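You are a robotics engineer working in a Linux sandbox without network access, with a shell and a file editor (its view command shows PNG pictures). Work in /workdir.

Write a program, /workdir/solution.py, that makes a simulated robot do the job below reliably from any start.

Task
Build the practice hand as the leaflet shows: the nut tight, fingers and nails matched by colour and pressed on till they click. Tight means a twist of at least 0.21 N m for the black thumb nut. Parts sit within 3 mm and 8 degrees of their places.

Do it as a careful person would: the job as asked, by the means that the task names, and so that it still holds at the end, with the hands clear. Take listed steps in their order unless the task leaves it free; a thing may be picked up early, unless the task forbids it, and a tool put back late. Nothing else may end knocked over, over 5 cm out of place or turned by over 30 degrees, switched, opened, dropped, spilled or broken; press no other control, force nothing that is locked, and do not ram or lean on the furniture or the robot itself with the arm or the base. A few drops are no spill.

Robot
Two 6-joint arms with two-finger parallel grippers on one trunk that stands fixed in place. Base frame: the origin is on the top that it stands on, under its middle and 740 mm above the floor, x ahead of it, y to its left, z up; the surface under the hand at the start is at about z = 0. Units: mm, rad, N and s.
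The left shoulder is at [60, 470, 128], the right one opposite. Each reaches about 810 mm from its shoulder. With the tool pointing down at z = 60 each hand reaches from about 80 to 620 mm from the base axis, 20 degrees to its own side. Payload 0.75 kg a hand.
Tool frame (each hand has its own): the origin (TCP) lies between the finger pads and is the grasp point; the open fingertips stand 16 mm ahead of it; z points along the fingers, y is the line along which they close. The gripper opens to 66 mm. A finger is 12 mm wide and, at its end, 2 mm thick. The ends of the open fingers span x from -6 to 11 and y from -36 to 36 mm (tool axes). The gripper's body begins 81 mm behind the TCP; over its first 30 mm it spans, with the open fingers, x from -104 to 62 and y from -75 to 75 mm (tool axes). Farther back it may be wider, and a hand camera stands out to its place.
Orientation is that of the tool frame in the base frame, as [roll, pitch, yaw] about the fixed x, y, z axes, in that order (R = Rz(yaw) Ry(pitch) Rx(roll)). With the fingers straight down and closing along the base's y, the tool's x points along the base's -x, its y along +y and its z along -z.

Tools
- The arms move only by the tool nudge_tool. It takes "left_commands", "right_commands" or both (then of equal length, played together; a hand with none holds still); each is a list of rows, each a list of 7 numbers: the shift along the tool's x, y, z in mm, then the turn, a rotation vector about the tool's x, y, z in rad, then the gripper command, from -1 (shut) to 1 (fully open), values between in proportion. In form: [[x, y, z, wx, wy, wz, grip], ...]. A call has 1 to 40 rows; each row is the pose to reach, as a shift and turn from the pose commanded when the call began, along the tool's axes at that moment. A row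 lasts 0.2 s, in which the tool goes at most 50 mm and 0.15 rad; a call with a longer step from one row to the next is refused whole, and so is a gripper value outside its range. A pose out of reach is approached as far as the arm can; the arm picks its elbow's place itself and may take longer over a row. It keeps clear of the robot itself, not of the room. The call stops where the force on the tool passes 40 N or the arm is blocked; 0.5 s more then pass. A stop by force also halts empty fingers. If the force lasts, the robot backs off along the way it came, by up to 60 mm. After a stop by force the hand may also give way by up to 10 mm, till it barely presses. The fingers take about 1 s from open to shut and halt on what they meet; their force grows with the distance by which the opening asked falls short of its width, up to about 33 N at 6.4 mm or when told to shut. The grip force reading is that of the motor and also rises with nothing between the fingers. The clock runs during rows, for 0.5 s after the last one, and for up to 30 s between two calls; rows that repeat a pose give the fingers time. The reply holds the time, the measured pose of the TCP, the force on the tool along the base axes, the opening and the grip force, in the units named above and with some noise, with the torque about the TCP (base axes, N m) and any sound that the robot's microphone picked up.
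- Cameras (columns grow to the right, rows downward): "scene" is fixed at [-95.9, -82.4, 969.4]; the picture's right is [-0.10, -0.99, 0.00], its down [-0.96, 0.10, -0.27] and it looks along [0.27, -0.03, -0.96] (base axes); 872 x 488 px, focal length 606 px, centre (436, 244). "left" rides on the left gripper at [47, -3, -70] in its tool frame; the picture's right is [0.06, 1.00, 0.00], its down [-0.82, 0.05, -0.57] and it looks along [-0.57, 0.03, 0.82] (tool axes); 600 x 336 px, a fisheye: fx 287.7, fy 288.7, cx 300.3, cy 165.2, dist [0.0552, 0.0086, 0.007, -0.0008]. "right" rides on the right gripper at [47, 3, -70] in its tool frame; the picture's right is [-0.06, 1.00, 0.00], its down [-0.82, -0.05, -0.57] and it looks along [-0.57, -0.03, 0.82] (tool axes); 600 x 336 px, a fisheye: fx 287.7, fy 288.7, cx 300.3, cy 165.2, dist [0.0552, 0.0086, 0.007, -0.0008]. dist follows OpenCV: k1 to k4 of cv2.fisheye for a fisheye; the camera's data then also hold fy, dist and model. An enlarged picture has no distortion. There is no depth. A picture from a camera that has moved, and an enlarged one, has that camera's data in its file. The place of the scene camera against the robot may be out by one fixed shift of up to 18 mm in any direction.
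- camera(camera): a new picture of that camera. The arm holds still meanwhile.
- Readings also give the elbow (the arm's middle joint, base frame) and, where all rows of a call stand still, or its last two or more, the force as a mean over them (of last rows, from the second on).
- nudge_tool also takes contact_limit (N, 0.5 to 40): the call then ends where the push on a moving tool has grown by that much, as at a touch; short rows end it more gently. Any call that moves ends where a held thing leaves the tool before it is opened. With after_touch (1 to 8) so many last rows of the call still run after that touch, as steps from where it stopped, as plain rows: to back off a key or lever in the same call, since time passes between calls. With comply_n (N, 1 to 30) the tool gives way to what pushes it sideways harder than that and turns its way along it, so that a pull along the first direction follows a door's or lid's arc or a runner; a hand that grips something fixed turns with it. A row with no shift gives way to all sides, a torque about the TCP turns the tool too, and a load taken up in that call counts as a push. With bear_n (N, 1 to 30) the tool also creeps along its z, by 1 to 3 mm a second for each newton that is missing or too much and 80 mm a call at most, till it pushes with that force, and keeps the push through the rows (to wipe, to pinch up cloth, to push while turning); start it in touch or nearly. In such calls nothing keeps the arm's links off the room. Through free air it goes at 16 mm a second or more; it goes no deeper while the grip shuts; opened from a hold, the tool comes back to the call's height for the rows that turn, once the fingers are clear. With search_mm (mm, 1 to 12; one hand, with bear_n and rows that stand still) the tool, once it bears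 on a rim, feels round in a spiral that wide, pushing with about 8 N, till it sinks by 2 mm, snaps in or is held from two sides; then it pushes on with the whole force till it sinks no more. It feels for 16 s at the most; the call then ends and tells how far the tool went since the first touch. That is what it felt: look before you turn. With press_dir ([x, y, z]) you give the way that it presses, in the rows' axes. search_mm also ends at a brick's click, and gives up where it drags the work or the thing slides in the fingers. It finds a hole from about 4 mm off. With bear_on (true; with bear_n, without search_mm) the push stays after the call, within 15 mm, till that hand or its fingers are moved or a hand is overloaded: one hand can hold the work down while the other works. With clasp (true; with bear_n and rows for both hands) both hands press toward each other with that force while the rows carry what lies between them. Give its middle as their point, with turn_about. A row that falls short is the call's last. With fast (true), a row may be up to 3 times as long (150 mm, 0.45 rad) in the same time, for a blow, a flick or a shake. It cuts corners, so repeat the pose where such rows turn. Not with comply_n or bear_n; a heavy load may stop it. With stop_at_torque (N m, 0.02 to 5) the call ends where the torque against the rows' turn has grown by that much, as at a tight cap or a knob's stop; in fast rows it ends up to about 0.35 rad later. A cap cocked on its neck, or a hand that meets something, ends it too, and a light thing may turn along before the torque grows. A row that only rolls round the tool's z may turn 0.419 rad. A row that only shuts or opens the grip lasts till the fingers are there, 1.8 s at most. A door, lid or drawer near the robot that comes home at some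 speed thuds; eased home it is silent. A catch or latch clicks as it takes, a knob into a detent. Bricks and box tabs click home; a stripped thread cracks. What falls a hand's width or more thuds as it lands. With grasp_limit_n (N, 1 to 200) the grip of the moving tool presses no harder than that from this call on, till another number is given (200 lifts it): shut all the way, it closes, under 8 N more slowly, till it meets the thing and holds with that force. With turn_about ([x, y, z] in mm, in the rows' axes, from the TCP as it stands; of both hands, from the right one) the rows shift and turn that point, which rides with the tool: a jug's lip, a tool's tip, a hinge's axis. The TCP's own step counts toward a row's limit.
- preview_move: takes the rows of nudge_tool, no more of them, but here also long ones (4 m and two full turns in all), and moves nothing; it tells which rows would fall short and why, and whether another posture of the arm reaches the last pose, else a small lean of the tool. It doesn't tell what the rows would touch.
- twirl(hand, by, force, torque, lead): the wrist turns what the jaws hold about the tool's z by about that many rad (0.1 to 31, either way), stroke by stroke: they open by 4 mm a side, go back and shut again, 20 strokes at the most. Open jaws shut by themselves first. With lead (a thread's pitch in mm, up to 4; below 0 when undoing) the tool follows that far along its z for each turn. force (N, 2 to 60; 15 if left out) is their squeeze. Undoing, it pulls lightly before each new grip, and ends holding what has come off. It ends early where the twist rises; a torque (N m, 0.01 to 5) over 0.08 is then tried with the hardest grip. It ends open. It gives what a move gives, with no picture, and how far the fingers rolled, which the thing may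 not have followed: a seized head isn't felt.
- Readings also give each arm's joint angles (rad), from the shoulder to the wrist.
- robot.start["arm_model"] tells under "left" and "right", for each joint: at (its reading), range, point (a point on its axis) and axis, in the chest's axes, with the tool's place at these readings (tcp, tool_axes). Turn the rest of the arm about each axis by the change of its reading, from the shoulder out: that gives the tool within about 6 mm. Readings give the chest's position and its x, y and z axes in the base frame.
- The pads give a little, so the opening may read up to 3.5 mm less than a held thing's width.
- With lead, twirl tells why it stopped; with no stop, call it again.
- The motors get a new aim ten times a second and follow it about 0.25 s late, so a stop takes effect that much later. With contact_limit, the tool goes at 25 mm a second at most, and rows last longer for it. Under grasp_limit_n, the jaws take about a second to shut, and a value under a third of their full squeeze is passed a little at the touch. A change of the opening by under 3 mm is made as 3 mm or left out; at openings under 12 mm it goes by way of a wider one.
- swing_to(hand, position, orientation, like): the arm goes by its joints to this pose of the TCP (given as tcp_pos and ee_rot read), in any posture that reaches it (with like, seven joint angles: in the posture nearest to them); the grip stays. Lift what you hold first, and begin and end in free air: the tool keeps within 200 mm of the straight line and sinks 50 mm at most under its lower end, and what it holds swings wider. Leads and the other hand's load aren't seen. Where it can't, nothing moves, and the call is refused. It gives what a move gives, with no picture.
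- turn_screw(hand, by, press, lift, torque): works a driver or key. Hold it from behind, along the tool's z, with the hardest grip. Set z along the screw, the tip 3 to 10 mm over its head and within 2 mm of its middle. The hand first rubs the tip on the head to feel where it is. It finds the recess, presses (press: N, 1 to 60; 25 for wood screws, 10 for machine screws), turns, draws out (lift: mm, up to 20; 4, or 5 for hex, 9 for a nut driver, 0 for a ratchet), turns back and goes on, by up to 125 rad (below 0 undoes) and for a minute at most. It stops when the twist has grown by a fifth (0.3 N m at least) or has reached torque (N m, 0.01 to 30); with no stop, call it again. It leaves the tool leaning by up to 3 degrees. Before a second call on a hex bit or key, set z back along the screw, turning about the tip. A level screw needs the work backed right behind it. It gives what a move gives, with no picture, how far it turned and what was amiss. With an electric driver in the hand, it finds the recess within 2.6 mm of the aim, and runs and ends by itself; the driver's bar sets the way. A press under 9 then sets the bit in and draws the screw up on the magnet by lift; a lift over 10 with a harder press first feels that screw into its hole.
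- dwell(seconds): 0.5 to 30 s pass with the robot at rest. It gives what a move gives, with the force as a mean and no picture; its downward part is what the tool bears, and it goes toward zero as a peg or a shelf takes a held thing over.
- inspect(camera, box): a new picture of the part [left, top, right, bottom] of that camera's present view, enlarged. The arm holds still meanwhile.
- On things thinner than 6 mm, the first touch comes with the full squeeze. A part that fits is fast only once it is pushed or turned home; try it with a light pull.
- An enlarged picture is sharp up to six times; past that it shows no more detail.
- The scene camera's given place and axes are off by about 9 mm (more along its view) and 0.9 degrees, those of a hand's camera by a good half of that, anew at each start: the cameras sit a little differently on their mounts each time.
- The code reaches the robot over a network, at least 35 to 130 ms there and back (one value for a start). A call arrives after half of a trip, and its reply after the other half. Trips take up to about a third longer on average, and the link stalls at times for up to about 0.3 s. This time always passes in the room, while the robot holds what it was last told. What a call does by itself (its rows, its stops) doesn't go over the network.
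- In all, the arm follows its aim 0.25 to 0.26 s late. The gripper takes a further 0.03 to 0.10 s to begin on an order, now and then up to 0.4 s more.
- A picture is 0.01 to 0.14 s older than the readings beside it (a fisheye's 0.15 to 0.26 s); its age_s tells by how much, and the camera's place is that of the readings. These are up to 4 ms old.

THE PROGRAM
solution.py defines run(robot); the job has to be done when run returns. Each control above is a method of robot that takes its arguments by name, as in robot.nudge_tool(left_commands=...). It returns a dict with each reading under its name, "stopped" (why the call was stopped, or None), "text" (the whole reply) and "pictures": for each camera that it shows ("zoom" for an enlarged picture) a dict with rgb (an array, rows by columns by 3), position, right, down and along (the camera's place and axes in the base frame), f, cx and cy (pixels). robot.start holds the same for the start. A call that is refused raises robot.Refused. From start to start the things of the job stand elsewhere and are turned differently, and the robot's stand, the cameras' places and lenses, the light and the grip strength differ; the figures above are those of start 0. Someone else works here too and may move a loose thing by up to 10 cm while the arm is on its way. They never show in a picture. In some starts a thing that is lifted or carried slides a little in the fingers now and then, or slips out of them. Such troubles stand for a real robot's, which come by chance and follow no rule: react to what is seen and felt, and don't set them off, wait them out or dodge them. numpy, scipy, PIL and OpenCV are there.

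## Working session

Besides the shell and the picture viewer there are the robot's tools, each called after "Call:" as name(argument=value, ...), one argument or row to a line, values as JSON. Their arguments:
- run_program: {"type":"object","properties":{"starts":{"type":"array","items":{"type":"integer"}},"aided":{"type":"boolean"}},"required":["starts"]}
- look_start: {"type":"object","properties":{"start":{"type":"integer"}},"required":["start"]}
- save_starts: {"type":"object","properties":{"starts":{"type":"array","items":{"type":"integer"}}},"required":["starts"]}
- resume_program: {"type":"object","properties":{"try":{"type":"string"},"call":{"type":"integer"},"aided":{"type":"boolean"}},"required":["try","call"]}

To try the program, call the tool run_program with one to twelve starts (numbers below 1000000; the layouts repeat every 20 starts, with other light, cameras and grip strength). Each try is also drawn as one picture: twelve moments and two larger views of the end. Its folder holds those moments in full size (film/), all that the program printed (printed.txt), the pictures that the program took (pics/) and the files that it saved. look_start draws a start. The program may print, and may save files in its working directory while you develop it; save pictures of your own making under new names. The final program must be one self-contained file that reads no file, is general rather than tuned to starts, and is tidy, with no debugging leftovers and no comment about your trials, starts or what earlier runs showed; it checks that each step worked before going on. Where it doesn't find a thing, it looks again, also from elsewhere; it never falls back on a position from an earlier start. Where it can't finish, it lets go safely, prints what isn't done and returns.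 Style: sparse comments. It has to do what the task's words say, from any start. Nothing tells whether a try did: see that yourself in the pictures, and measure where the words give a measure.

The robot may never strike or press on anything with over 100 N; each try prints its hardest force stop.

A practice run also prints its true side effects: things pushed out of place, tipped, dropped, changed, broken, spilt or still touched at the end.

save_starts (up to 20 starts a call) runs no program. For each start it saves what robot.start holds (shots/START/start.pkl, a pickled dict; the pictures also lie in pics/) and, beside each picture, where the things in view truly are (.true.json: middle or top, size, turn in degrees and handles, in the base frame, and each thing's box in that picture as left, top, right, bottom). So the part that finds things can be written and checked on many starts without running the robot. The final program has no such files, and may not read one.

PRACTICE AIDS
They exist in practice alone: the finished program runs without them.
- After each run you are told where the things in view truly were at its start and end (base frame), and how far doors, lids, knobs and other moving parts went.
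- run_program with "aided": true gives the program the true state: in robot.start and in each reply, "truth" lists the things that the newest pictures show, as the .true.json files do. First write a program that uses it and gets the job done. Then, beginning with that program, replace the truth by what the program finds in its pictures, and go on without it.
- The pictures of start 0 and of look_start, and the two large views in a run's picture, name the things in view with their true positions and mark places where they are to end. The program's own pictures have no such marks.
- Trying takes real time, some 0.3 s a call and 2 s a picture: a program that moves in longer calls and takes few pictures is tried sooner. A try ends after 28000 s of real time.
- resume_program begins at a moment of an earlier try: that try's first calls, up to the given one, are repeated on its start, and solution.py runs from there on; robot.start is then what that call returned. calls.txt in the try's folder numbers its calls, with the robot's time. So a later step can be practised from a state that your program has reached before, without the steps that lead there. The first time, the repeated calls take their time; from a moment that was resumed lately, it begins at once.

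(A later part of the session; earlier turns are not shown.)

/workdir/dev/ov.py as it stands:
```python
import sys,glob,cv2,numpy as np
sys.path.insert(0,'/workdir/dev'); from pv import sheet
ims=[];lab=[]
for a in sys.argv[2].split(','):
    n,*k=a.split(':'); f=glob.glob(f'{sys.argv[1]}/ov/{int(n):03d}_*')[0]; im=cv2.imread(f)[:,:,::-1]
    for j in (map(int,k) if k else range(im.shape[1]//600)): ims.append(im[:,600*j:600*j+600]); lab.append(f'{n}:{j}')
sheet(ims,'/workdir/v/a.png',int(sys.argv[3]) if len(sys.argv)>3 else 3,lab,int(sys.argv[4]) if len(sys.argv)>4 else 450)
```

Call:
run_program(
  starts=[1,2,5,7],
)

```text
start 1: the program ran to its end; ended at 11 s after 7 calls; force stops 0; side effects: none; picture: runs/048_start1/film.png
truly, at the start (base frame, mm): black trainer plate middle [245.0, -46.0, 44.0], turned -91.0 degrees; pink wrist block middle [135.0, 216.0, 18.0], turned -104.0 degrees; practice palm middle [294.0, 172.0, 19.0], turned -91.0 degrees; wrist washer middle [250.0, 89.0, 17.0], turned -91.0 degrees; black thumb nut middle [180.0, 90.0, 16.0], turned -91.0 degrees; practice thumb middle [296.0, -205.0, 16.0], turned 57.0 degrees; index finger middle [140.0, -209.0, 16.0], turned 23.0 degrees; middle finger middle [348.0, -219.0, 16.0], turned 7.0 degrees; ring finger middle [191.0, -212.0, 16.0], turned -9.0 degrees; little finger middle [244.0, -205.0, 16.0], turned -25.0 degrees; blue false nail middle [191.0, -308.0, 22.0], turned 57.0 degrees; green false nail middle [345.0, -310.0, 22.0], turned 23.0 degrees; yellow false nail middle [241.0, -307.0, 22.0], turned 7.0 degrees; orange false nail middle [294.0, -308.0, 22.0], turned -9.0 degrees; pink false nail middle [139.0, -306.0, 22.0], turned -25.0 degrees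; hand parts board middle [247.0, -46.0, 11.0], turned -91.0 degrees
truly, at the end (base frame, mm): black trainer plate middle [245.0, -46.0, 44.0], turned -91.0 degrees; pink wrist block middle [135.0, 216.0, 18.0], turned -104.0 degrees; practice palm middle [294.0, 172.0, 19.0], turned -91.0 degrees; wrist washer middle [250.0, 89.0, 17.0], turned -91.0 degrees; black thumb nut middle [180.0, 90.0, 16.0], turned -91.0 degrees; practice thumb middle [296.0, -205.0, 16.0], turned 57.0 degrees; index finger middle [140.0, -209.0, 16.0], turned 23.0 degrees; middle finger middle [348.0, -219.0, 16.0], turned 7.0 degrees; ring finger middle [191.0, -212.0, 16.0], turned -9.0 degrees; little finger middle [244.0, -205.0, 16.0], turned -25.0 degrees; blue false nail middle [191.0, -308.0, 22.0], turned 57.0 degrees; green false nail middle [345.0, -310.0, 22.0], turned 23.0 degrees; yellow false nail middle [241.0, -307.0, 22.0], turned 7.0 degrees; orange false nail middle [294.0, -308.0, 22.0], turned -9.0 degrees; pink false nail middle [139.0, -306.0, 22.0], turned -25.0 degrees; teal face towel middle [375.0, 419.0, 22.0], its own corners [[468.0, 491.0, 5.0], [379.0, 390.0, 3.0], [439.0, 387.0, 14.0], [277.0, 532.0, 3.0]], 24% lying open
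(*[shift(z=height - b[2]) @ T] * int(b[2] < height - 3), T)
           ~~~~~~~~^^^^^^^^^^^^^^^^^^^^^^^^^^^^^^^^^^^^^^^^^^^^^^^^^^^^^^^^^^^
  File "solution.py", line 747, in move
    reply = self.play(aims + aims[-1:] * hold)
  File "solution.py", line 732, in play
    reply = self.send(rows[k:k + 40], **options)
  File "solution.py", line 688, in send
    reply = self.take(self.robot.nudge_tool(**{self.name + "_commands": rows}, **options))
                      ~~~~~~~~~~~~~~~~~~~~~^^^^^^^^^^^^^^^^^^^^^^^^^^^^^^^^^^^^^^^^^^^^^^
  File "solution.py", line 1488, in call
    try: r = getattr(s.r, name)(**k)
             ~~~~~~~~~~~~~~~~~~^^^^^
    return self._answer()
           ~~~~~~~~~~~~^^
Refused: 1.003030303030303 is not a number from -1 to 1

Stopped: 1.003030303030303 is not a number from -1 to 1. Not done: pink block, palm, washer, thumb nut, blue finger, green finger, yellow finger, orange finger, pink finger, blue nail, green nail, yellow nail, orange nail, pink nail.

start 2: the program ran to its end; ended at 1174 s after 650 calls; force stops 3, the hardest at 41 N; side effects: none; picture: runs/048_start2/film.png
truly, at the start (base frame, mm): black trainer plate middle [235.0, -41.0, 44.0], turned -87.0 degrees; pink wrist block middle [113.0, 193.0, 18.0], turned 176.0 degrees; practice palm middle [269.0, 180.0, 19.0], turned -87.0 degrees; wrist washer middle [231.0, 94.0, 17.0], turned -87.0 degrees; black thumb nut middle [186.0, 88.0, 16.0], turned -79.0 degrees; practice thumb middle [297.0, -196.0, 16.0], turned 61.0 degrees; index finger middle [115.0, -199.0, 16.0], turned 129.0 degrees; middle finger middle [372.0, -216.0, 16.0], turned 6.0 degrees; ring finger middle [194.0, -211.0, 16.0], turned -5.0 degrees; little finger middle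 [245.0, -199.0, 16.0], turned -21.0 degrees; blue false nail middle [200.0, -306.0, 22.0], turned 61.0 degrees; green false nail middle [354.0, -297.0, 22.0], turned 27.0 degrees; yellow false nail middle [250.0, -302.0, 22.0], turned 11.0 degrees; orange false nail middle [303.0, -299.0, 22.0], turned -5.0 degrees; pink false nail middle [148.0, -308.0, 22.0], turned -21.0 degrees; teal face towel middle [375.0, 419.0, 22.0], its own corners [[468.0, 492.0, 5.0], [379.0, 391.0, 3.0], [439.0, 387.0, 14.0], [277.0, 532.0, 3.0]], 24% lying open
truly, at the end (base frame, mm): black trainer plate middle [235.0, -42.0, 44.0], turned -87.0 degrees; pink wrist block middle [301.0, -38.0, 28.0], turned 92.0 degrees; practice palm middle [268.0, -32.0, 49.0], turned -88.0 degrees; wrist washer middle [320.0, -38.0, 61.0], turned -99.0 degrees; black thumb nut middle [320.0, -38.0, 69.0], turned 125.0 degrees; practice thumb middle [260.0, 24.0, 50.0], turned -88.0 degrees; index finger middle [186.0, 3.0, 50.0], turned -88.0 degrees; middle finger middle [372.0, -216.0, 16.0], turned 6.0 degrees; ring finger middle [178.0, -27.0, 50.0], turned -103.0 degrees; little finger middle [245.0, -200.0, 16.0], turned -21.0 degrees; blue false nail middle [200.0, -306.0, 22.0], turned 61.0 degrees; green false nail middle [354.0, -298.0, 22.0], turned 27.0 degrees; yellow false nail middle [250.0, -302.0, 22.0], turned 11.0 degrees; orange false nail middle [303.0, -299.0, 22.0], turned -5.0 degrees; pink false nail middle [148.0, -308.0, 22.0], turned -21.0 degrees; teal face towel middle [375.0, 419.0, 22.0], its own corners [[468.0, 492.0, 5.0], [379.0, 391.0, 3.0], [439.0, 387.0, 14.0], [277.0, 532.0, 3.0]], 24% lying open
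Stopped: the yellow finger would not click home. Not done: yellow finger, orange finger, pink finger, blue nail, green nail, yellow nail, orange nail, pink nail.

start 5: the program ran to its end; ended at 145 s after 67 calls; force stops 0; side effects: none; picture: runs/048_start5/film.png
truly, at the start (base frame, mm): black trainer plate middle [232.0, -40.0, 44.0], turned -90.0 degrees; pink wrist block middle [99.0, 229.0, 18.0], turned 35.0 degrees; practice palm middle [278.0, 180.0, 19.0], turned -90.0 degrees; wrist washer middle [235.0, 95.0, 17.0], turned -90.0 degrees; black thumb nut middle [85.0, 91.0, 10.0], turned 29.0 degrees; practice thumb middle [287.0, -197.0, 16.0], turned 58.0 degrees; index finger middle [88.0, -199.0, 14.0], turned -171.0 degrees; middle finger middle [340.0, -210.0, 16.0], turned 8.0 degrees; ring finger middle [183.0, -207.0, 16.0], turned -8.0 degrees; little finger middle [235.0, -198.0, 16.0], turned -24.0 degrees; blue false nail middle [184.0, -302.0, 22.0], turned 58.0 degrees; green false nail middle [338.0, -302.0, 22.0], turned 24.0 degrees; yellow false nail middle [235.0, -301.0, 22.0], turned 8.0 degrees; orange false nail middle [287.0, -301.0, 22.0], turned -8.0 degrees; pink false nail middle [132.0, -302.0, 22.0], turned -24.0 degrees; teal face towel middle [375.0, 419.0, 22.0], its own corners [[468.0, 491.0, 5.0], [379.0, 390.0, 3.0], [439.0, 387.0, 14.0], [277.0, 532.0, 3.0]], 24% lying open
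truly, at the end (base frame, mm): black trainer plate middle [232.0, -40.0, 44.0], turned -90.0 degrees; pink wrist block middle [99.0, 229.0, 18.0], turned 35.0 degrees; practice palm middle [278.0, 180.0, 19.0], turned -90.0 degrees; wrist washer middle [235.0, 95.0, 17.0], turned -90.0 degrees; black thumb nut middle [85.0, 91.0, 10.0], turned 29.0 degrees; practice thumb middle [287.0, -197.0, 16.0], turned 58.0 degrees; index finger middle [88.0, -199.0, 14.0], turned -171.0 degrees; middle finger middle [340.0, -210.0, 16.0], turned 8.0 degrees; ring finger middle [183.0, -207.0, 16.0], turned -8.0 degrees; little finger middle [235.0, -198.0, 16.0], turned -24.0 degrees; blue false nail middle [184.0, -302.0, 22.0], turned 58.0 degrees; green false nail middle [338.0, -302.0, 22.0], turned 24.0 degrees; yellow false nail middle [235.0, -301.0, 22.0], turned 8.0 degrees; orange false nail middle [287.0, -301.0, 22.0], turned -8.0 degrees; pink false nail middle [132.0, -302.0, 22.0], turned -24.0 degrees; teal face towel middle [375.0, 419.0, 22.0], its own corners [[468.0, 491.0, 5.0], [379.0, 390.0, 3.0], [439.0, 387.0, 14.0], [277.0, 532.0, 3.0]], 24% lying open
*k)
             ~^^^^^^^^^
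  File "solution.py", line 790, in sink
    return not self.play([q + self.lead for q in path[1:] + path[-1:]])["stopped"]
               ~~~~~~~~~^^^^^^^^^^^^^^^^^^^^^^^^^^^^^^^^^^^^^^^^^^^^^^^
  File "solution.py", line 732, in play
    reply = self.send(rows[k:k + 40], **options)
  File "solution.py", line 688, in send
    reply = self.take(self.robot.nudge_tool(**{self.name + "_commands": rows}, **options))
                      ~~~~~~~~~~~~~~~~~~~~~^^^^^^^^^^^^^^^^^^^^^^^^^^^^^^^^^^^^^^^^^^^^^^
  File "solution.py", line 1488, in call
    try: r = getattr(s.r, name)(**k)
             ~~~~~~~~~~~~~~~~~~^^^^^
    return self._answer()
           ~~~~~~~~~~~~^^
Refused: row 1 steps farther than a row can; nothing moved

Stopped: row 1 steps farther than a row can; nothing moved. Not done: pink block, palm, washer, thumb nut, blue finger, green finger, yellow finger, orange finger, pink finger, blue nail, green nail, yellow nail, orange nail, pink nail.

start 7: the program ran to its end; ended at 438 s after 238 calls; force stops 1, the hardest at 40 N; side effects: none; picture: runs/048_start7/film.png
truly, at the start (base frame, mm): black trainer plate middle [233.0, -40.0, 44.0], turned -90.0 degrees; pink wrist block middle [117.0, 233.0, 18.0], turned -83.0 degrees; practice palm middle [274.0, 190.0, 19.0], turned 100.0 degrees; wrist washer middle [235.0, 95.0, 17.0], turned -90.0 degrees; black thumb nut middle [150.0, 91.0, 16.0], turned -149.0 degrees; practice thumb middle [287.0, -197.0, 16.0], turned 58.0 degrees; index finger middle [113.0, -222.0, 16.0], turned -177.0 degrees; middle finger middle [340.0, -210.0, 16.0], turned 8.0 degrees; ring finger middle [183.0, -207.0, 16.0], turned -8.0 degrees; little finger middle [235.0, -198.0, 16.0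], turned -24.0 degrees; blue false nail middle [184.0, -302.0, 22.0], turned 58.0 degrees; green false nail middle [338.0, -302.0, 22.0], turned 24.0 degrees; yellow false nail middle [235.0, -301.0, 22.0], turned 8.0 degrees; orange false nail middle [288.0, -301.0, 22.0], turned -8.0 degrees; pink false nail middle [132.0, -302.0, 22.0], turned -24.0 degrees; teal face towel middle [375.0, 419.0, 22.0], its own corners [[468.0, 492.0, 5.0], [379.0, 391.0, 3.0], [439.0, 387.0, 14.0], [277.0, 532.0, 3.0]], 24% lying open
truly, at the end (base frame, mm): black trainer plate middle [275.0, -28.0, 44.0], turned -101.0 degrees; pink wrist block middle [341.0, -41.0, 28.0], turned -102.0 degrees; practice palm middle [310.0, -26.0, 49.0], turned -103.0 degrees; wrist washer middle [353.0, -6.0, 19.0], turned -156.0 degrees; black thumb nut middle [150.0, 91.0, 16.0], turned -149.0 degrees; practice thumb middle [287.0, -197.0, 16.0], turned 58.0 degrees; index finger middle [114.0, -222.0, 16.0], turned -177.0 degrees; middle finger middle [340.0, -210.0, 16.0], turned 8.0 degrees; ring finger middle [183.0, -207.0, 16.0], turned -8.0 degrees; little finger middle [235.0, -199.0, 16.0], turned -24.0 degrees; blue false nail middle [184.0, -303.0, 22.0], turned 58.0 degrees; green false nail middle [338.0, -302.0, 22.0], turned 24.0 degrees; yellow false nail middle [235.0, -301.0, 22.0], turned 8.0 degrees; orange false nail middle [288.0, -301.0, 22.0], turned -8.0 degrees; pink false nail middle [132.0, -302.0, 22.0], turned -24.0 degrees; teal face towel middle [375.0, 419.0, 22.0], its own corners [[468.0, 492.0, 5.0], [379.0, 391.0, 3.0], [439.0, 387.0, 14.0], [277.0, 532.0, 3.0]], 24% lying open
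Stopped: the washer was not found. Not done: washer, thumb nut, blue finger, green finger, yellow finger, orange finger, pink finger, blue nail, green nail, yellow nail, orange nail, pink nail.
```

```bash
cd /workdir/runs; ls 048_start2; cut -c1-190 048_start5/notes.txt | tail -32
```

```text
calls.txt
film
film.png
log.pkl
notes.txt
ov
pics
printed.txt
solution.py
st_blue_finger.pkl
st_end.pkl
st_green_finger.pkl
st_palm.pkl
st_pink_block.pkl
st_screw.pkl
st_thumb_nut.pkl
st_washer.pkl
st_yellow_finger.pkl
== pink_block call 36 cpu 10
  ov1 search pink block floor 10 (array([ 90.53, 237.19,  18.1 ]), 124.0, 0.3, 0.97, False)
  ov2 pink block 0.93 d [-0.24 -2.09  0.3  -0.31  0.44  0.11] edge 119/119 hole 44/56
  # 43 nudge_tool left hand out of reach, approached as far as the arm can: row 5 (row 5: the arm would meet the robot's body; short by 4.0 mm and 0.0 rad)
  # 44 nudge_tool left hand out of reach, approached as far as the arm can: row 4 (row 4: the arm would meet the robot's body; short by 5.0 mm and 0.017 rad)
  # 45 nudge_tool left hand out of reach, approached as far as the arm can: row 4 (row 4: the arm would meet the robot's body; short by 7.0 mm and 0.017 rad)
  # 46 nudge_tool left hand out of reach, approached as far as the arm can: row 5 (row 5: the arm would meet the robot's body; short by 5.0 mm and 0.0 rad)
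  # 47 nudge_tool left hand out of reach, approached as far as the arm can: row 4 (row 4: the arm would meet the robot's body; short by 3.0 mm and 0.0 rad)
  # 48 nudge_tool left hand out of reach, approached as far as the arm can: row 4 (row 4: the arm would meet the robot's body; short by 3.0 mm and 0.0 rad)
  # 49 nudge_tool left hand out of reach, approached as far as the arm can: row 6 (row 6: the arm would meet the robot's body; short by 5.0 mm and 0.0 rad)
  # 50 nudge_tool left hand out of reach, approached as far as the arm can: row 4 (row 4: the arm would meet the robot's body; short by 4.0 mm and 0.017 rad)
  # 51 nudge_tool left hand out of reach, approached as far as the arm can: row 5 (row 5: the arm would meet the robot's body; short by 4.0 mm and 0.0 rad)
  # 52 nudge_tool left hand out of reach, approached as far as the arm can: row 5 (row 5: the arm would meet the robot's body; short by 5.0 mm and 0.0 rad)
  # 53 nudge_tool left hand out of reach, approached as far as the arm can: row 5 (row 5: the arm would meet the robot's body; short by 4.0 mm and 0.0 rad)
  # 54 nudge_tool left hand out of reach, approached as far as the arm can: row 5 (row 5: the arm would meet the robot's body; short by 5.0 mm and 0.0 rad)
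  settle False 12 [ 1.75 13.92] [-0.2   0.04 -0.28] [[-9, -72, -36, -12, 15, 12], [-6, -54, -27, -9, 22, 17]]
  # 55 nudge_tool left hand out of reach, approached as far as the arm can: row 1 (row 1: the arm would meet the robot's body; short by 18.0 mm and 0.017 rad)
    sink [ 90.65 238.24  35.26] [1.9 2.5 3.7] 60.0
  # 56 nudge_tool left hand out of reach, approached as far as the arm can: row 1 (row 1: the arm would meet the robot's body; short by 34.0 mm and 0.017 rad)
    sink [ 90.54 238.24  35.15] [2.  3.3 4.8] 60.0
  # 57 nudge_tool left hand out of reach, approached as far as the arm can: row 1 (row 1: the arm would meet the robot's body; short by 23.0 mm and 0.017 rad)
    sink [ 90.54 238.24  35.15] [0.6 2.2 3.8] 60.0
  # 58 nudge_tool left hand out of reach, approached as far as the arm can: row 1 (row 1: the arm would meet the robot's body; short by 30.0 mm and 0.052 rad)
    sink [ 90.46 238.24  35.05] [0.7 3.  2.7] 60.0
  # 59 nudge_tool left hand out of reach, approached as far as the arm can: row 1 (row 1: the arm would meet the robot's body; short by 34.0 mm and 0.087 rad)
    sink [ 90.46 238.24  35.05] [1.1 2.3 4.1] 60.0
  # 60 nudge_tool left hand out of reach, approached as far as the arm can: row 1 (row 1: the arm would meet the robot's body; short by 43.0 mm and 0.122 rad)
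    sink [ 90.46 238.24  35.05] [1.1 2.9 3. ] 60.0
REFUSED 61 nudge_tool row 1 steps farther than a row can; nothing moved
EXC pick Refused('row 1 steps farther than a row can; nothing moved') call 61 tips [array([ 90.46, 238.24,  35.05]), array([ 310.01, -420.62,  233.23])]
EXC build Refused('row 1 steps farther than a row can; nothing moved') call 61 tips [array([ 90.46, 238.24,  35.05]), array([ 310.01, -420.62,  233.23])]
== end call 61 cpu 10
```

```bash
cd /workdir/runs; grep -vE "^  ov[0-9]+ asm|    sink" 048_start7/notes.txt | cut -c1-170 | tail -n +8 | head -120
```

```text
  calibrated right 1.4 [ 0.    0.6  -0.49 -4.62 -0.83  4.33] [ 41.16   0.36 -65.92]
  calibrated right 1.5 [ 0.    0.41 -0.27 -4.66 -0.93  4.41] [ 41.05   0.35 -65.99]
  ov- search pink block floor 8 (array([112.9 , 242.17,  24.94]), -173.8, 0.3, 0.99, False)
  ov- search palm floor 8 (array([270.9 , 196.74,  23.23]), -170.6, 0.1, 0.97, False)
  ov- search washer floor 16 (array([231.99, 101.47,  12.94]), 1.2, 0.0, 1.0, False)
  ov- search thumb nut floor 8 (array([144.39,  99.77,  18.36]), 28.9, 0.1, 0.8, False)
  ov- search blue finger floor 8 (array([ 278.31, -193.89,   15.51]), -91.0, 0.2, 1.0, 'blue')
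  ov- search green finger floor 8 (array([ 104.35, -213.91,   14.83]), 68.3, 0.1, 1.0, 'green')
  ov- search yellow finger floor 8 (array([ 173.19, -199.88,   17.39]), -88.7, 9.5, 1.0, 'orange')
  ov- search orange finger floor 8 (array([ 173.36, -201.17,   16.48]), -91.0, 0.3, 1.0, 'orange')
  ov- search pink finger floor 8 (array([ 226.33, -194.34,   14.51]), -91.0, 0.3, 1.0, 'pink')
  ov- search blue nail floor 22 (array([ 173.15, -296.1 ,   20.08]), -88.2, 6.5, 0.93, False)
  ov- search green nail floor 22 (array([ 330.32, -298.05,   22.47]), 89.9, 13.9, 0.67, False)
  ov- search yellow nail floor 22 (array([ 225.3 , -295.56,   22.74]), -86.3, 15.6, 1.0, False)
  ov- search orange nail floor 22 (array([ 275.75, -294.71,   26.42]), -87.9, 6.7, 0.95, False)
  ov- search pink nail floor 22 (array([ 121.52, -296.9 ,   16.05]), -90.6, 0.3, 1.0, False)
== pink_block call 36 cpu 11
  ov1 search pink block floor 15 (array([114.78, 242.01,  18.34]), -173.9, 0.2, 0.94, False)
  ov2 pink block 0.87 d [0.92 1.19 0.39 0.05 0.23 0.03] edge 119/119 hole 33/56
  settle True 4 [0.59 0.64] [-0.09  0.24 -0.07] [[-4, -29, -18, -2, 0, -4], [3, 3, 2, 5, 11, 3]]
  descend [1.71 0.3 ]
  ov3 pink block 0.92 d [ 0.21 -0.03 -0.4   0.38  0.15  0.29] edge 97/97 hole 43/56
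picked pink block width 45.1 tip in part [-1.31  0.04  8.87] tilt 24.8 camera x -0.91
  ov4 pink block 0.97 d [ 0.   -0.04 -0.09 -0.18 -0.21  0.02] edge 97/97 hole 52/56
  settle True 5 [ 1.15 -2.47] [0.07 0.22 0.02] [[-3, -39, -16, -2, 0, -2], [4, -14, -3, 5, 11, 4]]
  ov6 pink block 0.97 d [-0.01  0.    0.    0.08  0.14  0.01] edge 97/97 hole 51/56
  settle True 7 [0.67 1.91] [ 0.01 -0.15 -0.1 ] [[-2, -36, -15, -3, -2, -1], [5, -10, -1, 4, 10, 5]]
  lower -1.9 [-0.77 -3.37  7.45]
  ov9 pink block 0.92 d [-0.64 -0.29  0.95  0.08  0.05 -0.17] edge 119/119 hole 3/14
offset pink block [-0.65 -0.28  0.95  0.08  0.05 -0.17] clicked False
== palm call 87 cpu 12
  ov10 search palm floor 12 (array([272.54, 196.42,  18.59]), -170.7, 0.4, 0.99, False)
  ov11 palm 0.82 d [ 0.22  0.11 -0.41 -0.03 -0.03 -0.01] hole 56/56 edge 60/113 peg 104/117 tab 91/91
  settle True 2 [0.18 1.06] [ 0.16 -0.28  0.18] [[-3, -29, -15, -6, -3, -4], [4, 2, -1, 2, 9, 3]]
  descend [1.04 0.41]
  ov12 palm 0.64 d [-0.65  0.08 -0.17 -0.09  0.14  0.81] hole 56/56 edge 21/89 tab 28/49 peg 65/72
picked palm width 49.7 tip in part [11.01 -0.09  6.77] tilt 25.0 camera x 0.91
  ov13 palm 0.63 d [-0.04  0.02 -0.08  0.01  0.01 -0.01] hole 53/56 edge 27/90 tab 20/49 peg 67/72
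  settle True 5 [ 0.68 -1.05] [0.13 0.09 0.12] [[-5, -39, -14, -2, -3, -5], [2, -15, -1, 7, 9, 2]]
  ov15 palm 0.69 d [-0.02 -0.01 -0.01 -0.03 -0.08 -0.  ] hole 51/56 edge 33/90 tab 34/49 peg 66/72
  settle True 1 [ 0.37 -2.23] [ 0.29  0.19 -0.03] [[-6, -41, -14, -1, -4, -6], [2, -18, 0, 9, 9, 1]]
  lower -1.6 [-0.74 -2.16  7.58]
  ov18 palm 0.86 d [-0.37  0.37  0.86  0.02 -0.1   0.06] hole 33/33 edge 64/112 peg 119/123 tab 121/123
offset palm [-0.35  0.43  0.94  0.02 -0.1   0.06] clicked False
== washer call 130 cpu 15
  ov19 search washer floor 12 (array([229.97, 101.  ,  17.83]), 0.6, 0.0, 1.0, False)
  ov20 washer 1.00 d [-0.24 -0.01 -0.33 -0.   -0.01  0.04] edge 57/57 hole 26/26
  settle True 2 [0.37 0.95] [-0.15  0.11  0.04] [[-5, -29, -17, -3, 2, -1], [2, 2, -5, 6, 12, 5]]
  descend [1.05 0.62]
STOP 143 nudge_tool stopped in row 3 (left hand): the held thing left the tool; the commanded pose is now the measured one
EXC pick Slip('the washer slipped out') call 143 tips [array([232.47, 102.18,  35.23]), array([ 307.5 , -420.  ,  232.53])]
  ov21 search washer floor 8 (array([237.85, 103.71,  16.15]), 6.0, 0.0, 0.97, False)
  ov22 washer 0.88 d [ 0.38  0.    0.39  0.01  0.06 -0.02] edge 50/60 hole 26/26
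  settle True 4 [ 0.73 -0.89] [-0.01  0.02 -0.2 ] [[-4, -30, -15, -3, -3, -3], [3, 1, -1, 4, 9, 4]]
  descend [ 1.75 -0.8 ]
  ov23 washer 0.70 d [-1.15  0.17 -1.   -1.05 -2.8  -0.22] edge 29/37 hole 15/26
picked washer width 19.8 tip in part [ 1.27 -0.19  2.24] tilt 1.5 camera x 1.0
  ov24 washer 0.84 d [-0.05  0.05  0.27 -1.46  0.   -0.31] edge 38/38 hole 16/26
  settle True 5 [ 1.23 -1.31] [ 0.12  0.12 -0.13] [[-3, -53, -12, 0, -7, 0], [4, -13, 4, 7, 7, 6]]
  ov26 washer 0.65 d [-0.33 -0.02  1.5  -5.4   0.11  0.62] edge 20/37 hole 21/26
STOP 178 nudge_tool stopped in row 9 (left hand): the force on the tool passed its limit at 40 N (the readings are from after the 
  settle False 2 [ 45.81 -22.29] [10.18  4.04  0.37] [[-5, -44, -4, -3, -13, -4], [3, 2, 8, 5, 3, 4]]
  lower -2.8 [  8.4 -20.8   9.4]
  ov29 washer 0.19 d [-0.22  0.24  0.41 -0.22 -0.07  0.05] edge 1/26 hole 5/5
offset washer False clicked False
  ov30 search washer floor 62 None
  ov31 search washer floor 16 (array([298.11,   4.28,  17.69]), 1.6, 0.0, 0.86, False)
  ov32 washer 0.17 d [ 0.29  0.3   0.26  0.    0.01 -0.03] edge 15/60 hole 0/26
  ov33 search washer floor 17 None
  ov34 search washer floor 8 None
  ov35 search washer floor 0 None
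  ov36 search washer floor 30 None
  ov37 search washer floor 42 None
  ov38 search washer floor 54 None
  ov39 search washer floor 62 None
  ov- search washer floor 16 (array([ 280.41, -176.27,   17.  ]), -11.3, 9.7, 0.5, False)
  ov- search washer floor 8 (array([304.47,   1.15,   7.05]), -2.6, 0.0, 0.75, False)
  ov40 search washer floor 6 None
  ov41 search washer floor 16 None
  ov42 search washer floor 0 None
  ov43 search washer floor 30 None
  ov44 search washer floor 42 None
  ov45 search washer floor 54 None
  ov46 search washer floor 62 None
  ov- search washer floor 16 (array([ 280.81, -176.69,   16.26]), 0.6, 12.8, 0.47, False)
  ov- search washer floor 8 (array([ 284.07, -179.95,    7.42]), -1.3, 12.7, 0.47, False)
  ov47 search washer floor 16 None
  ov48 search washer floor 8 None
  ov49 search washer floor 54 None
  ov50 search washer floor 16 None
  ov51 search washer floor 8 None
  ov52 search washer floor 54 None
  ov53 search washer floor 16 None
  ov54 search washer floor 8 None
  ov55 search washer floor 54 None
  ov56 search washer floor 16 None
  ov57 search washer floor 8 None
  ov58 search washer floor 54 None
  ov59 search washer floor 16 None
  ov60 search washer floor 8 None
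  ov61 search washer floor 54 (array([189.93, -23.86,  59.41]), 13.3, 0.0, 0.5, False)
  ov62 search washer floor 16 (array([257.64,   8.14,  14.43]), -10.5, 8.1, 0.56, False)
  ov63 search washer floor 8 (array([255.99,   6.25,   9.08]), -15.4, 0.0, 0.5, False)
  ov64 search washer floor 54 None
  ov65 search washer floor 16 None
  ov66 search washer floor 8 None
  ov67 search washer floor 54 None
  ov68 search washer floor 16 (array([228.58, -71.78,  11.71]), 11.2, 22.0, 0.5, False)
  ov69 search washer floor 8 (array([228.15, -72.89,  10.21]), 3.4, 21.9, 0.48, False)
  ov70 search washer floor 54 (array([248.42,  -6.83,  58.52]), 4.4, 0.0, 0.46, False)
EXC pick Trouble('the washer was not found') call 234 tips [array([260.82,  45.69,  61.26]), array([ 307.5 , -420.  ,  232.53])]
EXC build Trouble('the washer was not found') call 234 tips [array([260.82,  45.69,  61.26]), array([ 307.5 , -420.  ,  232.53])]
== end call 234 cpu 27
```

```bash
cd /workdir/runs; ls ../dev; cat > /workdir/dev/lg.py <<'E'
import pickle,sys,numpy as np
np.set_printoptions(precision=2,suppress=True,linewidth=200,legacy='1.25')
L=pickle.load(open(sys.argv[1]+'/log.pkl','rb')); a,b=map(int,sys.argv[2].split('-')); h=sys.argv[3]; rows=len(sys.argv)>4
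for n in range(a,b+1):
    name,k,o=L[n]
    if isinstance(o,str): print(n,name,o); continue
    if name in('inspect','camera'): print(n,name,k); continue
    r=k.get(h+'_commands')
    print(n,name,len(r) if r else '',{x:y for x,y in k.items() if 'commands' not in x} or '','t',o['t'],np.array(o[h+'_tcp_pos']),np.array(o[h+'_ee_rot']),'F',np.array(o[h+'_force']),'w',o[h+'_width'],'q',np.array(o[h+'_joint angles']),o['stopped'] or '')
    if rows and r: print(np.array(r))
E
python3 /workdir/dev/lg.py 048_start7 166-180 left; python3 /workdir/dev/lg.py 048_start7 177-178 left r; grep -E "ov2[4-8]" 048_start7/notes.txt
```

```text
G2.pkl
T1.pkl
T2.pkl
T3.pkl
T4.pkl
T5.pkl
T7.pkl
an1.py
an2.py
an3.py
an4.py
an5.py
base.py
bp.py
cam.py
core.py
devtools.py
e1.py
e2.py
f1.py
g1.py
g2.py
id1.py
id2.py
k1.py
k2.py
k3.py
kin.py
lf.py
m1.py
m2.py
m3.py
m4.py
m5.py
m6.py
m7.py
n1.py
n2.py
nl.py
off.py
ov.py
plot.py
pv.py
r1.py
r2.py
rl.py
side.py
t1.py
t2.py
t3.py
t4.py
trace.py
166 inspect {'camera': 'left', 'box': [240, 137, 326, 147]}
167 inspect {'camera': 'left', 'box': [229, 130, 347, 140]}
168 inspect {'camera': 'left', 'box': [0, 0, 600, 336]}
169 nudge_tool 10  t 309.1 [310.9 -42.9 108.2] [-3.12 -0.01 -0.02] F [-8.3 18.8 -6. ] w 19.9 q [ 1.12  0.95  0.    0.45 -0.02  1.76 -2.04] 
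170 nudge_tool 10  t 311.7 [312.6 -41.8  95.7] [-3.11 -0.   -0.02] F [ 13.5 -26.2   3.9] w 19.8 q [ 1.12  0.96  0.    0.46 -0.02  1.75 -2.05] 
171 nudge_tool 10  t 314.3 [312.1 -39.3  95.9] [-3.1   0.   -0.01] F [ 5.6 -8.1 -1.7] w 19.5 q [ 1.12  0.96  0.    0.46 -0.02  1.76 -2.04] 
172 nudge_tool 10  t 316.9 [311.9 -42.8  99.3] [-3.12 -0.01 -0.02] F [  5.5 -11.9  -0.8] w 19.4 q [ 1.12  0.94  0.    0.48 -0.02  1.73 -2.05] 
173 nudge_tool 10  t 319.5 [311.3 -42.  101.8] [-3.12 -0.01 -0.02] F [ 13.9 -29.4   3.8] w 19.2 q [ 1.12  0.94  0.    0.48 -0.02  1.74 -2.05] 
174 inspect {'camera': 'left', 'box': [240, 138, 326, 148]}
175 inspect {'camera': 'left', 'box': [226, 128, 340, 138]}
176 inspect {'camera': 'left', 'box': [0, 0, 600, 336]}
177 nudge_tool 12  t 323.8 [300.1   0.4  77.5] [-2.85  0.07 -0.01] F [-4.  15.6 32.4] w 19.0 q [ 1.12  1.03  0.    0.41 -0.07  1.99 -2.06] 
178 nudge_tool 10  t 326.1 [300.1   0.9  77.9] [-2.85  0.07 -0.01] F [  8.4 -20.8   9.4] w 19.2 q [ 1.12  1.02  0.    0.44 -0.07  1.98 -2.06] stopped in row 9 (left hand): the force on the tool passed its limit at 40 N (the readings are from after the stop); the commanded pose is now the measured one
179 nudge_tool 2  t 327.1 [300.1   0.6  78.7] [-2.85  0.07 -0.01] F [-6.7 14.3 -3.4] w 19.2 q [ 1.12  1.02  0.    0.44 -0.07  1.98 -2.06] 
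180 nudge_tool 3  t 328.5 [300.8   2.3  81.1] [-2.84  0.07 -0.01] F [-2.5  7.1  2.6] w 33.7 q [ 1.12  1.02  0.    0.43 -0.08  1.99 -2.06] 
177 nudge_tool 12  t 323.8 [300.1   0.4  77.5] [-2.85  0.07 -0.01] F [-4.  15.6 32.4] w 19.0 q [ 1.12  1.03  0.    0.41 -0.07  1.99 -2.06] 
[[ -4.7  -15.7   19.91   0.11  -0.04   0.    -1.  ]
 [ -9.77 -31.77  37.4    0.22  -0.07   0.    -1.  ]
 [-15.12 -47.94  52.5    0.33  -0.11   0.01  -1.  ]
 [-15.12 -47.94  52.5    0.33  -0.11   0.01  -1.  ]
 [-16.8  -45.77  61.63   0.33  -0.12   0.01  -1.  ]
 [-18.57 -43.75  70.8    0.34  -0.12   0.01  -1.  ]
 [-18.76 -43.06  73.23   0.34  -0.12   0.01  -1.  ]
 [-18.96 -42.38  75.67   0.34  -0.12   0.01  -1.  ]
 [-19.15 -41.7   78.11   0.34  -0.12   0.01  -1.  ]
 [-19.36 -41.04  80.55   0.33  -0.12   0.01  -1.  ]
 [-19.57 -40.38  82.99   0.33  -0.12   0.01  -1.  ]
 [-19.57 -40.38  82.99   0.33  -0.12   0.01  -1.  ]]
178 nudge_tool 10  t 326.1 [300.1   0.9  77.9] [-2.85  0.07 -0.01] F [  8.4 -20.8   9.4] w 19.2 q [ 1.12  1.02  0.    0.44 -0.07  1.98 -2.06] stopped in row 9 (left hand): the force on the tool passed its limit at 40 N (the readings are from after the stop); the commanded pose is now the measured one
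[[  0.19 -15.32 -20.83   0.     0.    -0.    -1.  ]
 [  0.19 -15.32 -20.83   0.     0.    -0.    -1.  ]
 [ -0.71  -9.73 -10.78   0.01  -0.    -0.    -1.  ]
 [ -1.73  -4.33  -0.62   0.02  -0.01   0.    -1.  ]
 [ -1.65  -2.91   1.48   0.02  -0.01   0.    -1.  ]
 [ -1.58  -1.5    3.59   0.02  -0.01   0.    -1.  ]
 [ -1.52  -0.1    5.7    0.02  -0.01   0.    -1.  ]
 [ -1.46   1.3    7.82   0.01  -0.01   0.    -1.  ]
 [ -1.41   2.68   9.94   0.01  -0.01   0.    -1.  ]
 [ -1.41   2.68   9.94   0.01  -0.01   0.    -1.  ]]
  ov24 washer 0.84 d [-0.05  0.05  0.27 -1.46  0.   -0.31] edge 38/38 hole 16/26
  ov25 asm 0.60 d [-0.99  0.21 -0.53  0.1   0.01  0.08] edge 139/236 post 44/44 top 9/20 stud 8/31 pin 1/25 hole 34/40 peg 39/43 tab 6/27
  ov26 washer 0.65 d [-0.33 -0.02  1.5  -5.4   0.11  0.62] edge 20/37 hole 21/26
  ov27 asm 0.62 d [0.17 3.03 0.03 0.02 0.07 0.86] edge 137/239 post 43/43 top 8/20 stud 3/7 pin 2/25 hole 43/44 tab 5/27 peg 34/39
  ov28 asm 0.73 d [-0.91  0.37  0.03  0.03  0.1  -0.08] edge 106/157 post 37/37 top 14/20 hole 0/1
```

```bash
cd /workdir/runs; python3 /workdir/dev/ov.py 048_start7 23:0,24:0,25:0,26:0,27:0,28:0 3 400; python3 /workdir/dev/lg.py 048_start5 37-44 left
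```

```text
37 nudge_tool 3  t 87.0 [320.4 422.1 245.4] [ 3.09 -0.06 -3.07] F [-2.4  1.7 -1.5] w 60.0 q [ 0.21 -0.26  0.    1.8  -0.04  1.68  0.28] 
38 nudge_tool 21  t 91.8 [116.  234.9  93.7] [ 3.06 -0.48  2.23] F [-0.1  0.1  4.8] w 60.0 q [1.26 0.05 0.   2.06 0.09 1.51 0.3 ] 
39 inspect {'camera': 'left', 'box': [193, 109, 402, 119]}
40 nudge_tool 40  t 100.8 [112.9 244.2  79.3] [-3.12 -0.4  -0.86] F [ 0.3 -9.3 -0.3] w 60.0 q [ 1.57 -0.48  0.    2.61 -0.4   0.76 -2.17] 
41 nudge_tool 7  t 102.8 [114.2 246.7  43.4] [-3.09 -0.41 -0.93] F [ 0.1 -0.3  5.4] w 60.0 q [ 1.58 -0.38  0.    2.69 -0.53  0.59 -2.07] 
42 inspect {'camera': 'left', 'box': [184, 118, 417, 128]}
43 nudge_tool 10  t 104.6 [116.  246.3  45.4] [-3.09 -0.42 -0.93] F [-0.3 -1.1  5.9] w 60.0 q [ 1.58 -0.39  0.    2.69 -0.55  0.59 -2.06] 
44 nudge_tool 10  t 106.0 [113.3 246.3  45.2] [-3.09 -0.42 -0.95] F [-2.3  1.9  4.3] w 60.0 q [ 1.59 -0.39  0.    2.7  -0.55  0.59 -2.06] 
```

View /workdir/v/a.png

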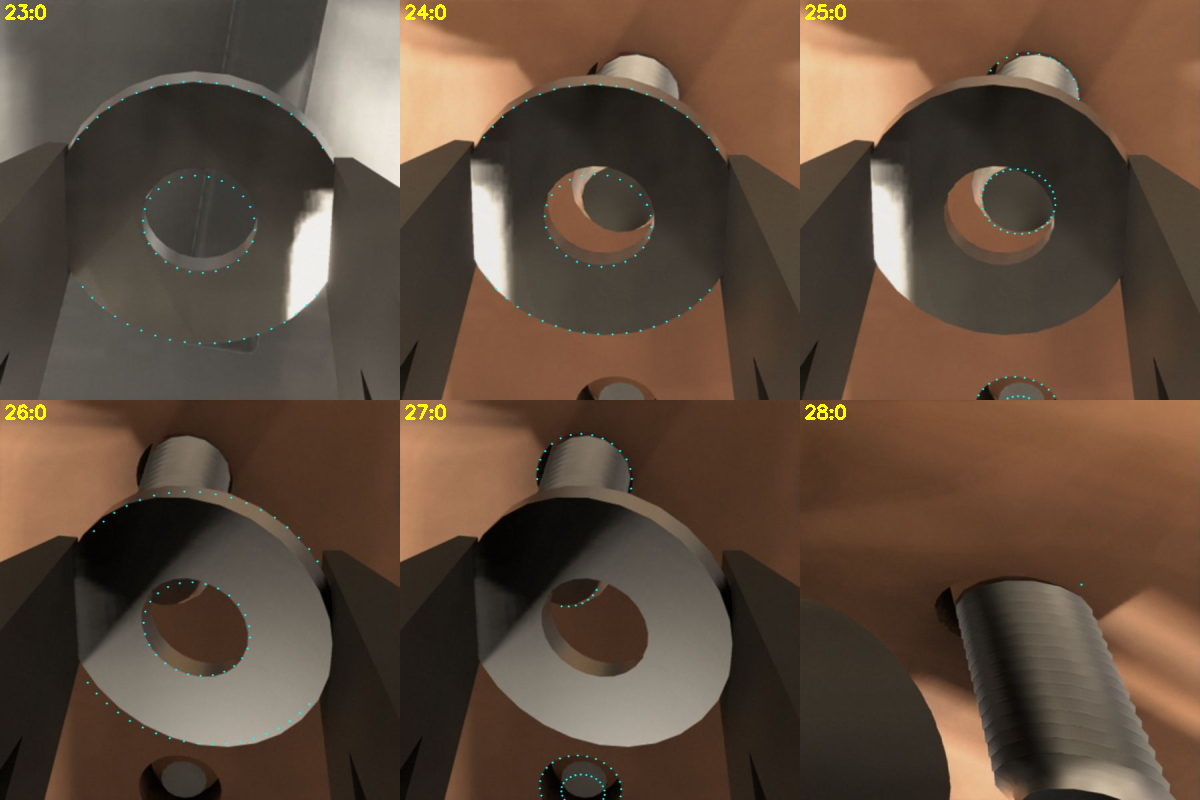

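```bash
cd /workdir/runs; for r in 048_start1 048_start2 048_start5 048_start7; do echo $r; ls -l --time-style=full-iso $r/solution.py $r/film.png $r/notes.txt $r/ov/001* $r/st_* 2>/dev/null | awk '{print $7,$9}' | sort | cut -c1-8,19-; ls $r/pics | wc -l; done; nproc; ps aux | head -20
```

```text
048_start1
00:00:00 048_start1/film.png
13:07:53 048_start1/solution.py
13:07:55 048_start1/notes.txt
13:07:55 048_start1/st_end.pkl
6
048_start2
00:00:00 048_start2/film.png
13:07:53 048_start2/solution.py
13:09:06 048_start2/st_pink_block.pkl
13:09:17 048_start2/ov/001_pink_block.jpg
13:10:55 048_start2/st_palm.pkl
13:12:17 048_start2/st_washer.pkl
13:13:32 048_start2/st_thumb_nut.pkl
13:15:07 048_start2/st_screw.pkl
13:27:17 048_start2/st_blue_finger.pkl
13:31:05 048_start2/st_green_finger.pkl
13:33:30 048_start2/st_yellow_finger.pkl
13:40:30 048_start2/notes.txt
13:40:30 048_start2/st_end.pkl
352
048_start5
00:00:00 048_start5/film.png
13:07:53 048_start5/solution.py
13:09:06 048_start5/st_pink_block.pkl
13:09:13 048_start5/ov/001_pink_block.jpg
13:09:36 048_start5/notes.txt
13:09:36 048_start5/st_end.pkl
44
048_start7
00:00:00 048_start7/film.png
13:07:53 048_start7/solution.py
13:09:06 048_start7/st_pink_block.pkl
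13:09:13 048_start7/ov/001_pink_block.jpg
13:11:02 048_start7/st_palm.pkl
13:12:31 048_start7/st_washer.pkl
13:16:37 048_start7/notes.txt
13:16:37 048_start7/st_end.pkl
156
2
USER       PID %CPU %MEM    VSZ   RSS TTY      STAT START   TIME COMMAND
root         1  0.2  0.3  66036 13544 ?        S<Ll 00:05   1:40 /process_api --firecracker-init --addr 0.0.0.0:2024 --max-ws-buffer-size 32768 --block-local-connections --log-vsock-port 5002 --control-vsock-port 5001 --listen-vsock-port 2024 --tcp-readiness-only --auth-required
root         2  0.0  0.0      0     0 ?        S    00:05   0:00 [kthreadd]
root         3  0.0  0.0      0     0 ?        S    00:05   0:00 [pool_workqueue_release]
root         4  0.0  0.0      0     0 ?        I<   00:05   0:00 [kworker/R-rcu_gp]
root         5  0.0  0.0      0     0 ?        I<   00:05   0:00 [kworker/R-sync_wq]
root         6  0.0  0.0      0     0 ?        I<   00:05   0:00 [kworker/R-kvfree_rcu_reclaim]
root         7  0.0  0.0      0     0 ?        I<   00:05   0:00 [kworker/R-slub_flushwq]
root         8  0.0  0.0      0     0 ?        I<   00:05   0:00 [kworker/R-netns]
root        10  0.0  0.0      0     0 ?        I<   00:05   0:00 [kworker/0:0H-kblockd]
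root        13  0.0  0.0      0     0 ?        I<   00:05   0:00 [kworker/R-mm_percpu_wq]
root        14  0.0  0.0      0     0 ?        S    00:05   0:00 [ksoftirqd/0]
root        15  0.0  0.0      0     0 ?        I    00:05   0:02 [rcu_preempt]
root        16  0.0  0.0      0     0 ?        S    00:05   0:00 [rcu_exp_par_gp_kthread_worker/0]
root        17  0.0  0.0      0     0 ?        S    00:05   0:00 [rcu_exp_gp_kthread_worker]
root        18  0.0  0.0      0     0 ?        S    00:05   0:00 [migration/0]
root        19  0.0  0.0      0     0 ?        I<   00:05   0:00 [kworker/R-vmap_drain]
root        20  0.0  0.0      0     0 ?        I<   00:05   0:00 [kworker/R-vmap_drain_helpers]
root        21  0.0  0.0      0     0 ?        S    00:05   0:00 [cpuhp/0]
root        22  0.0  0.0      0     0 ?        S    00:05   0:00 [cpuhp/1]
```

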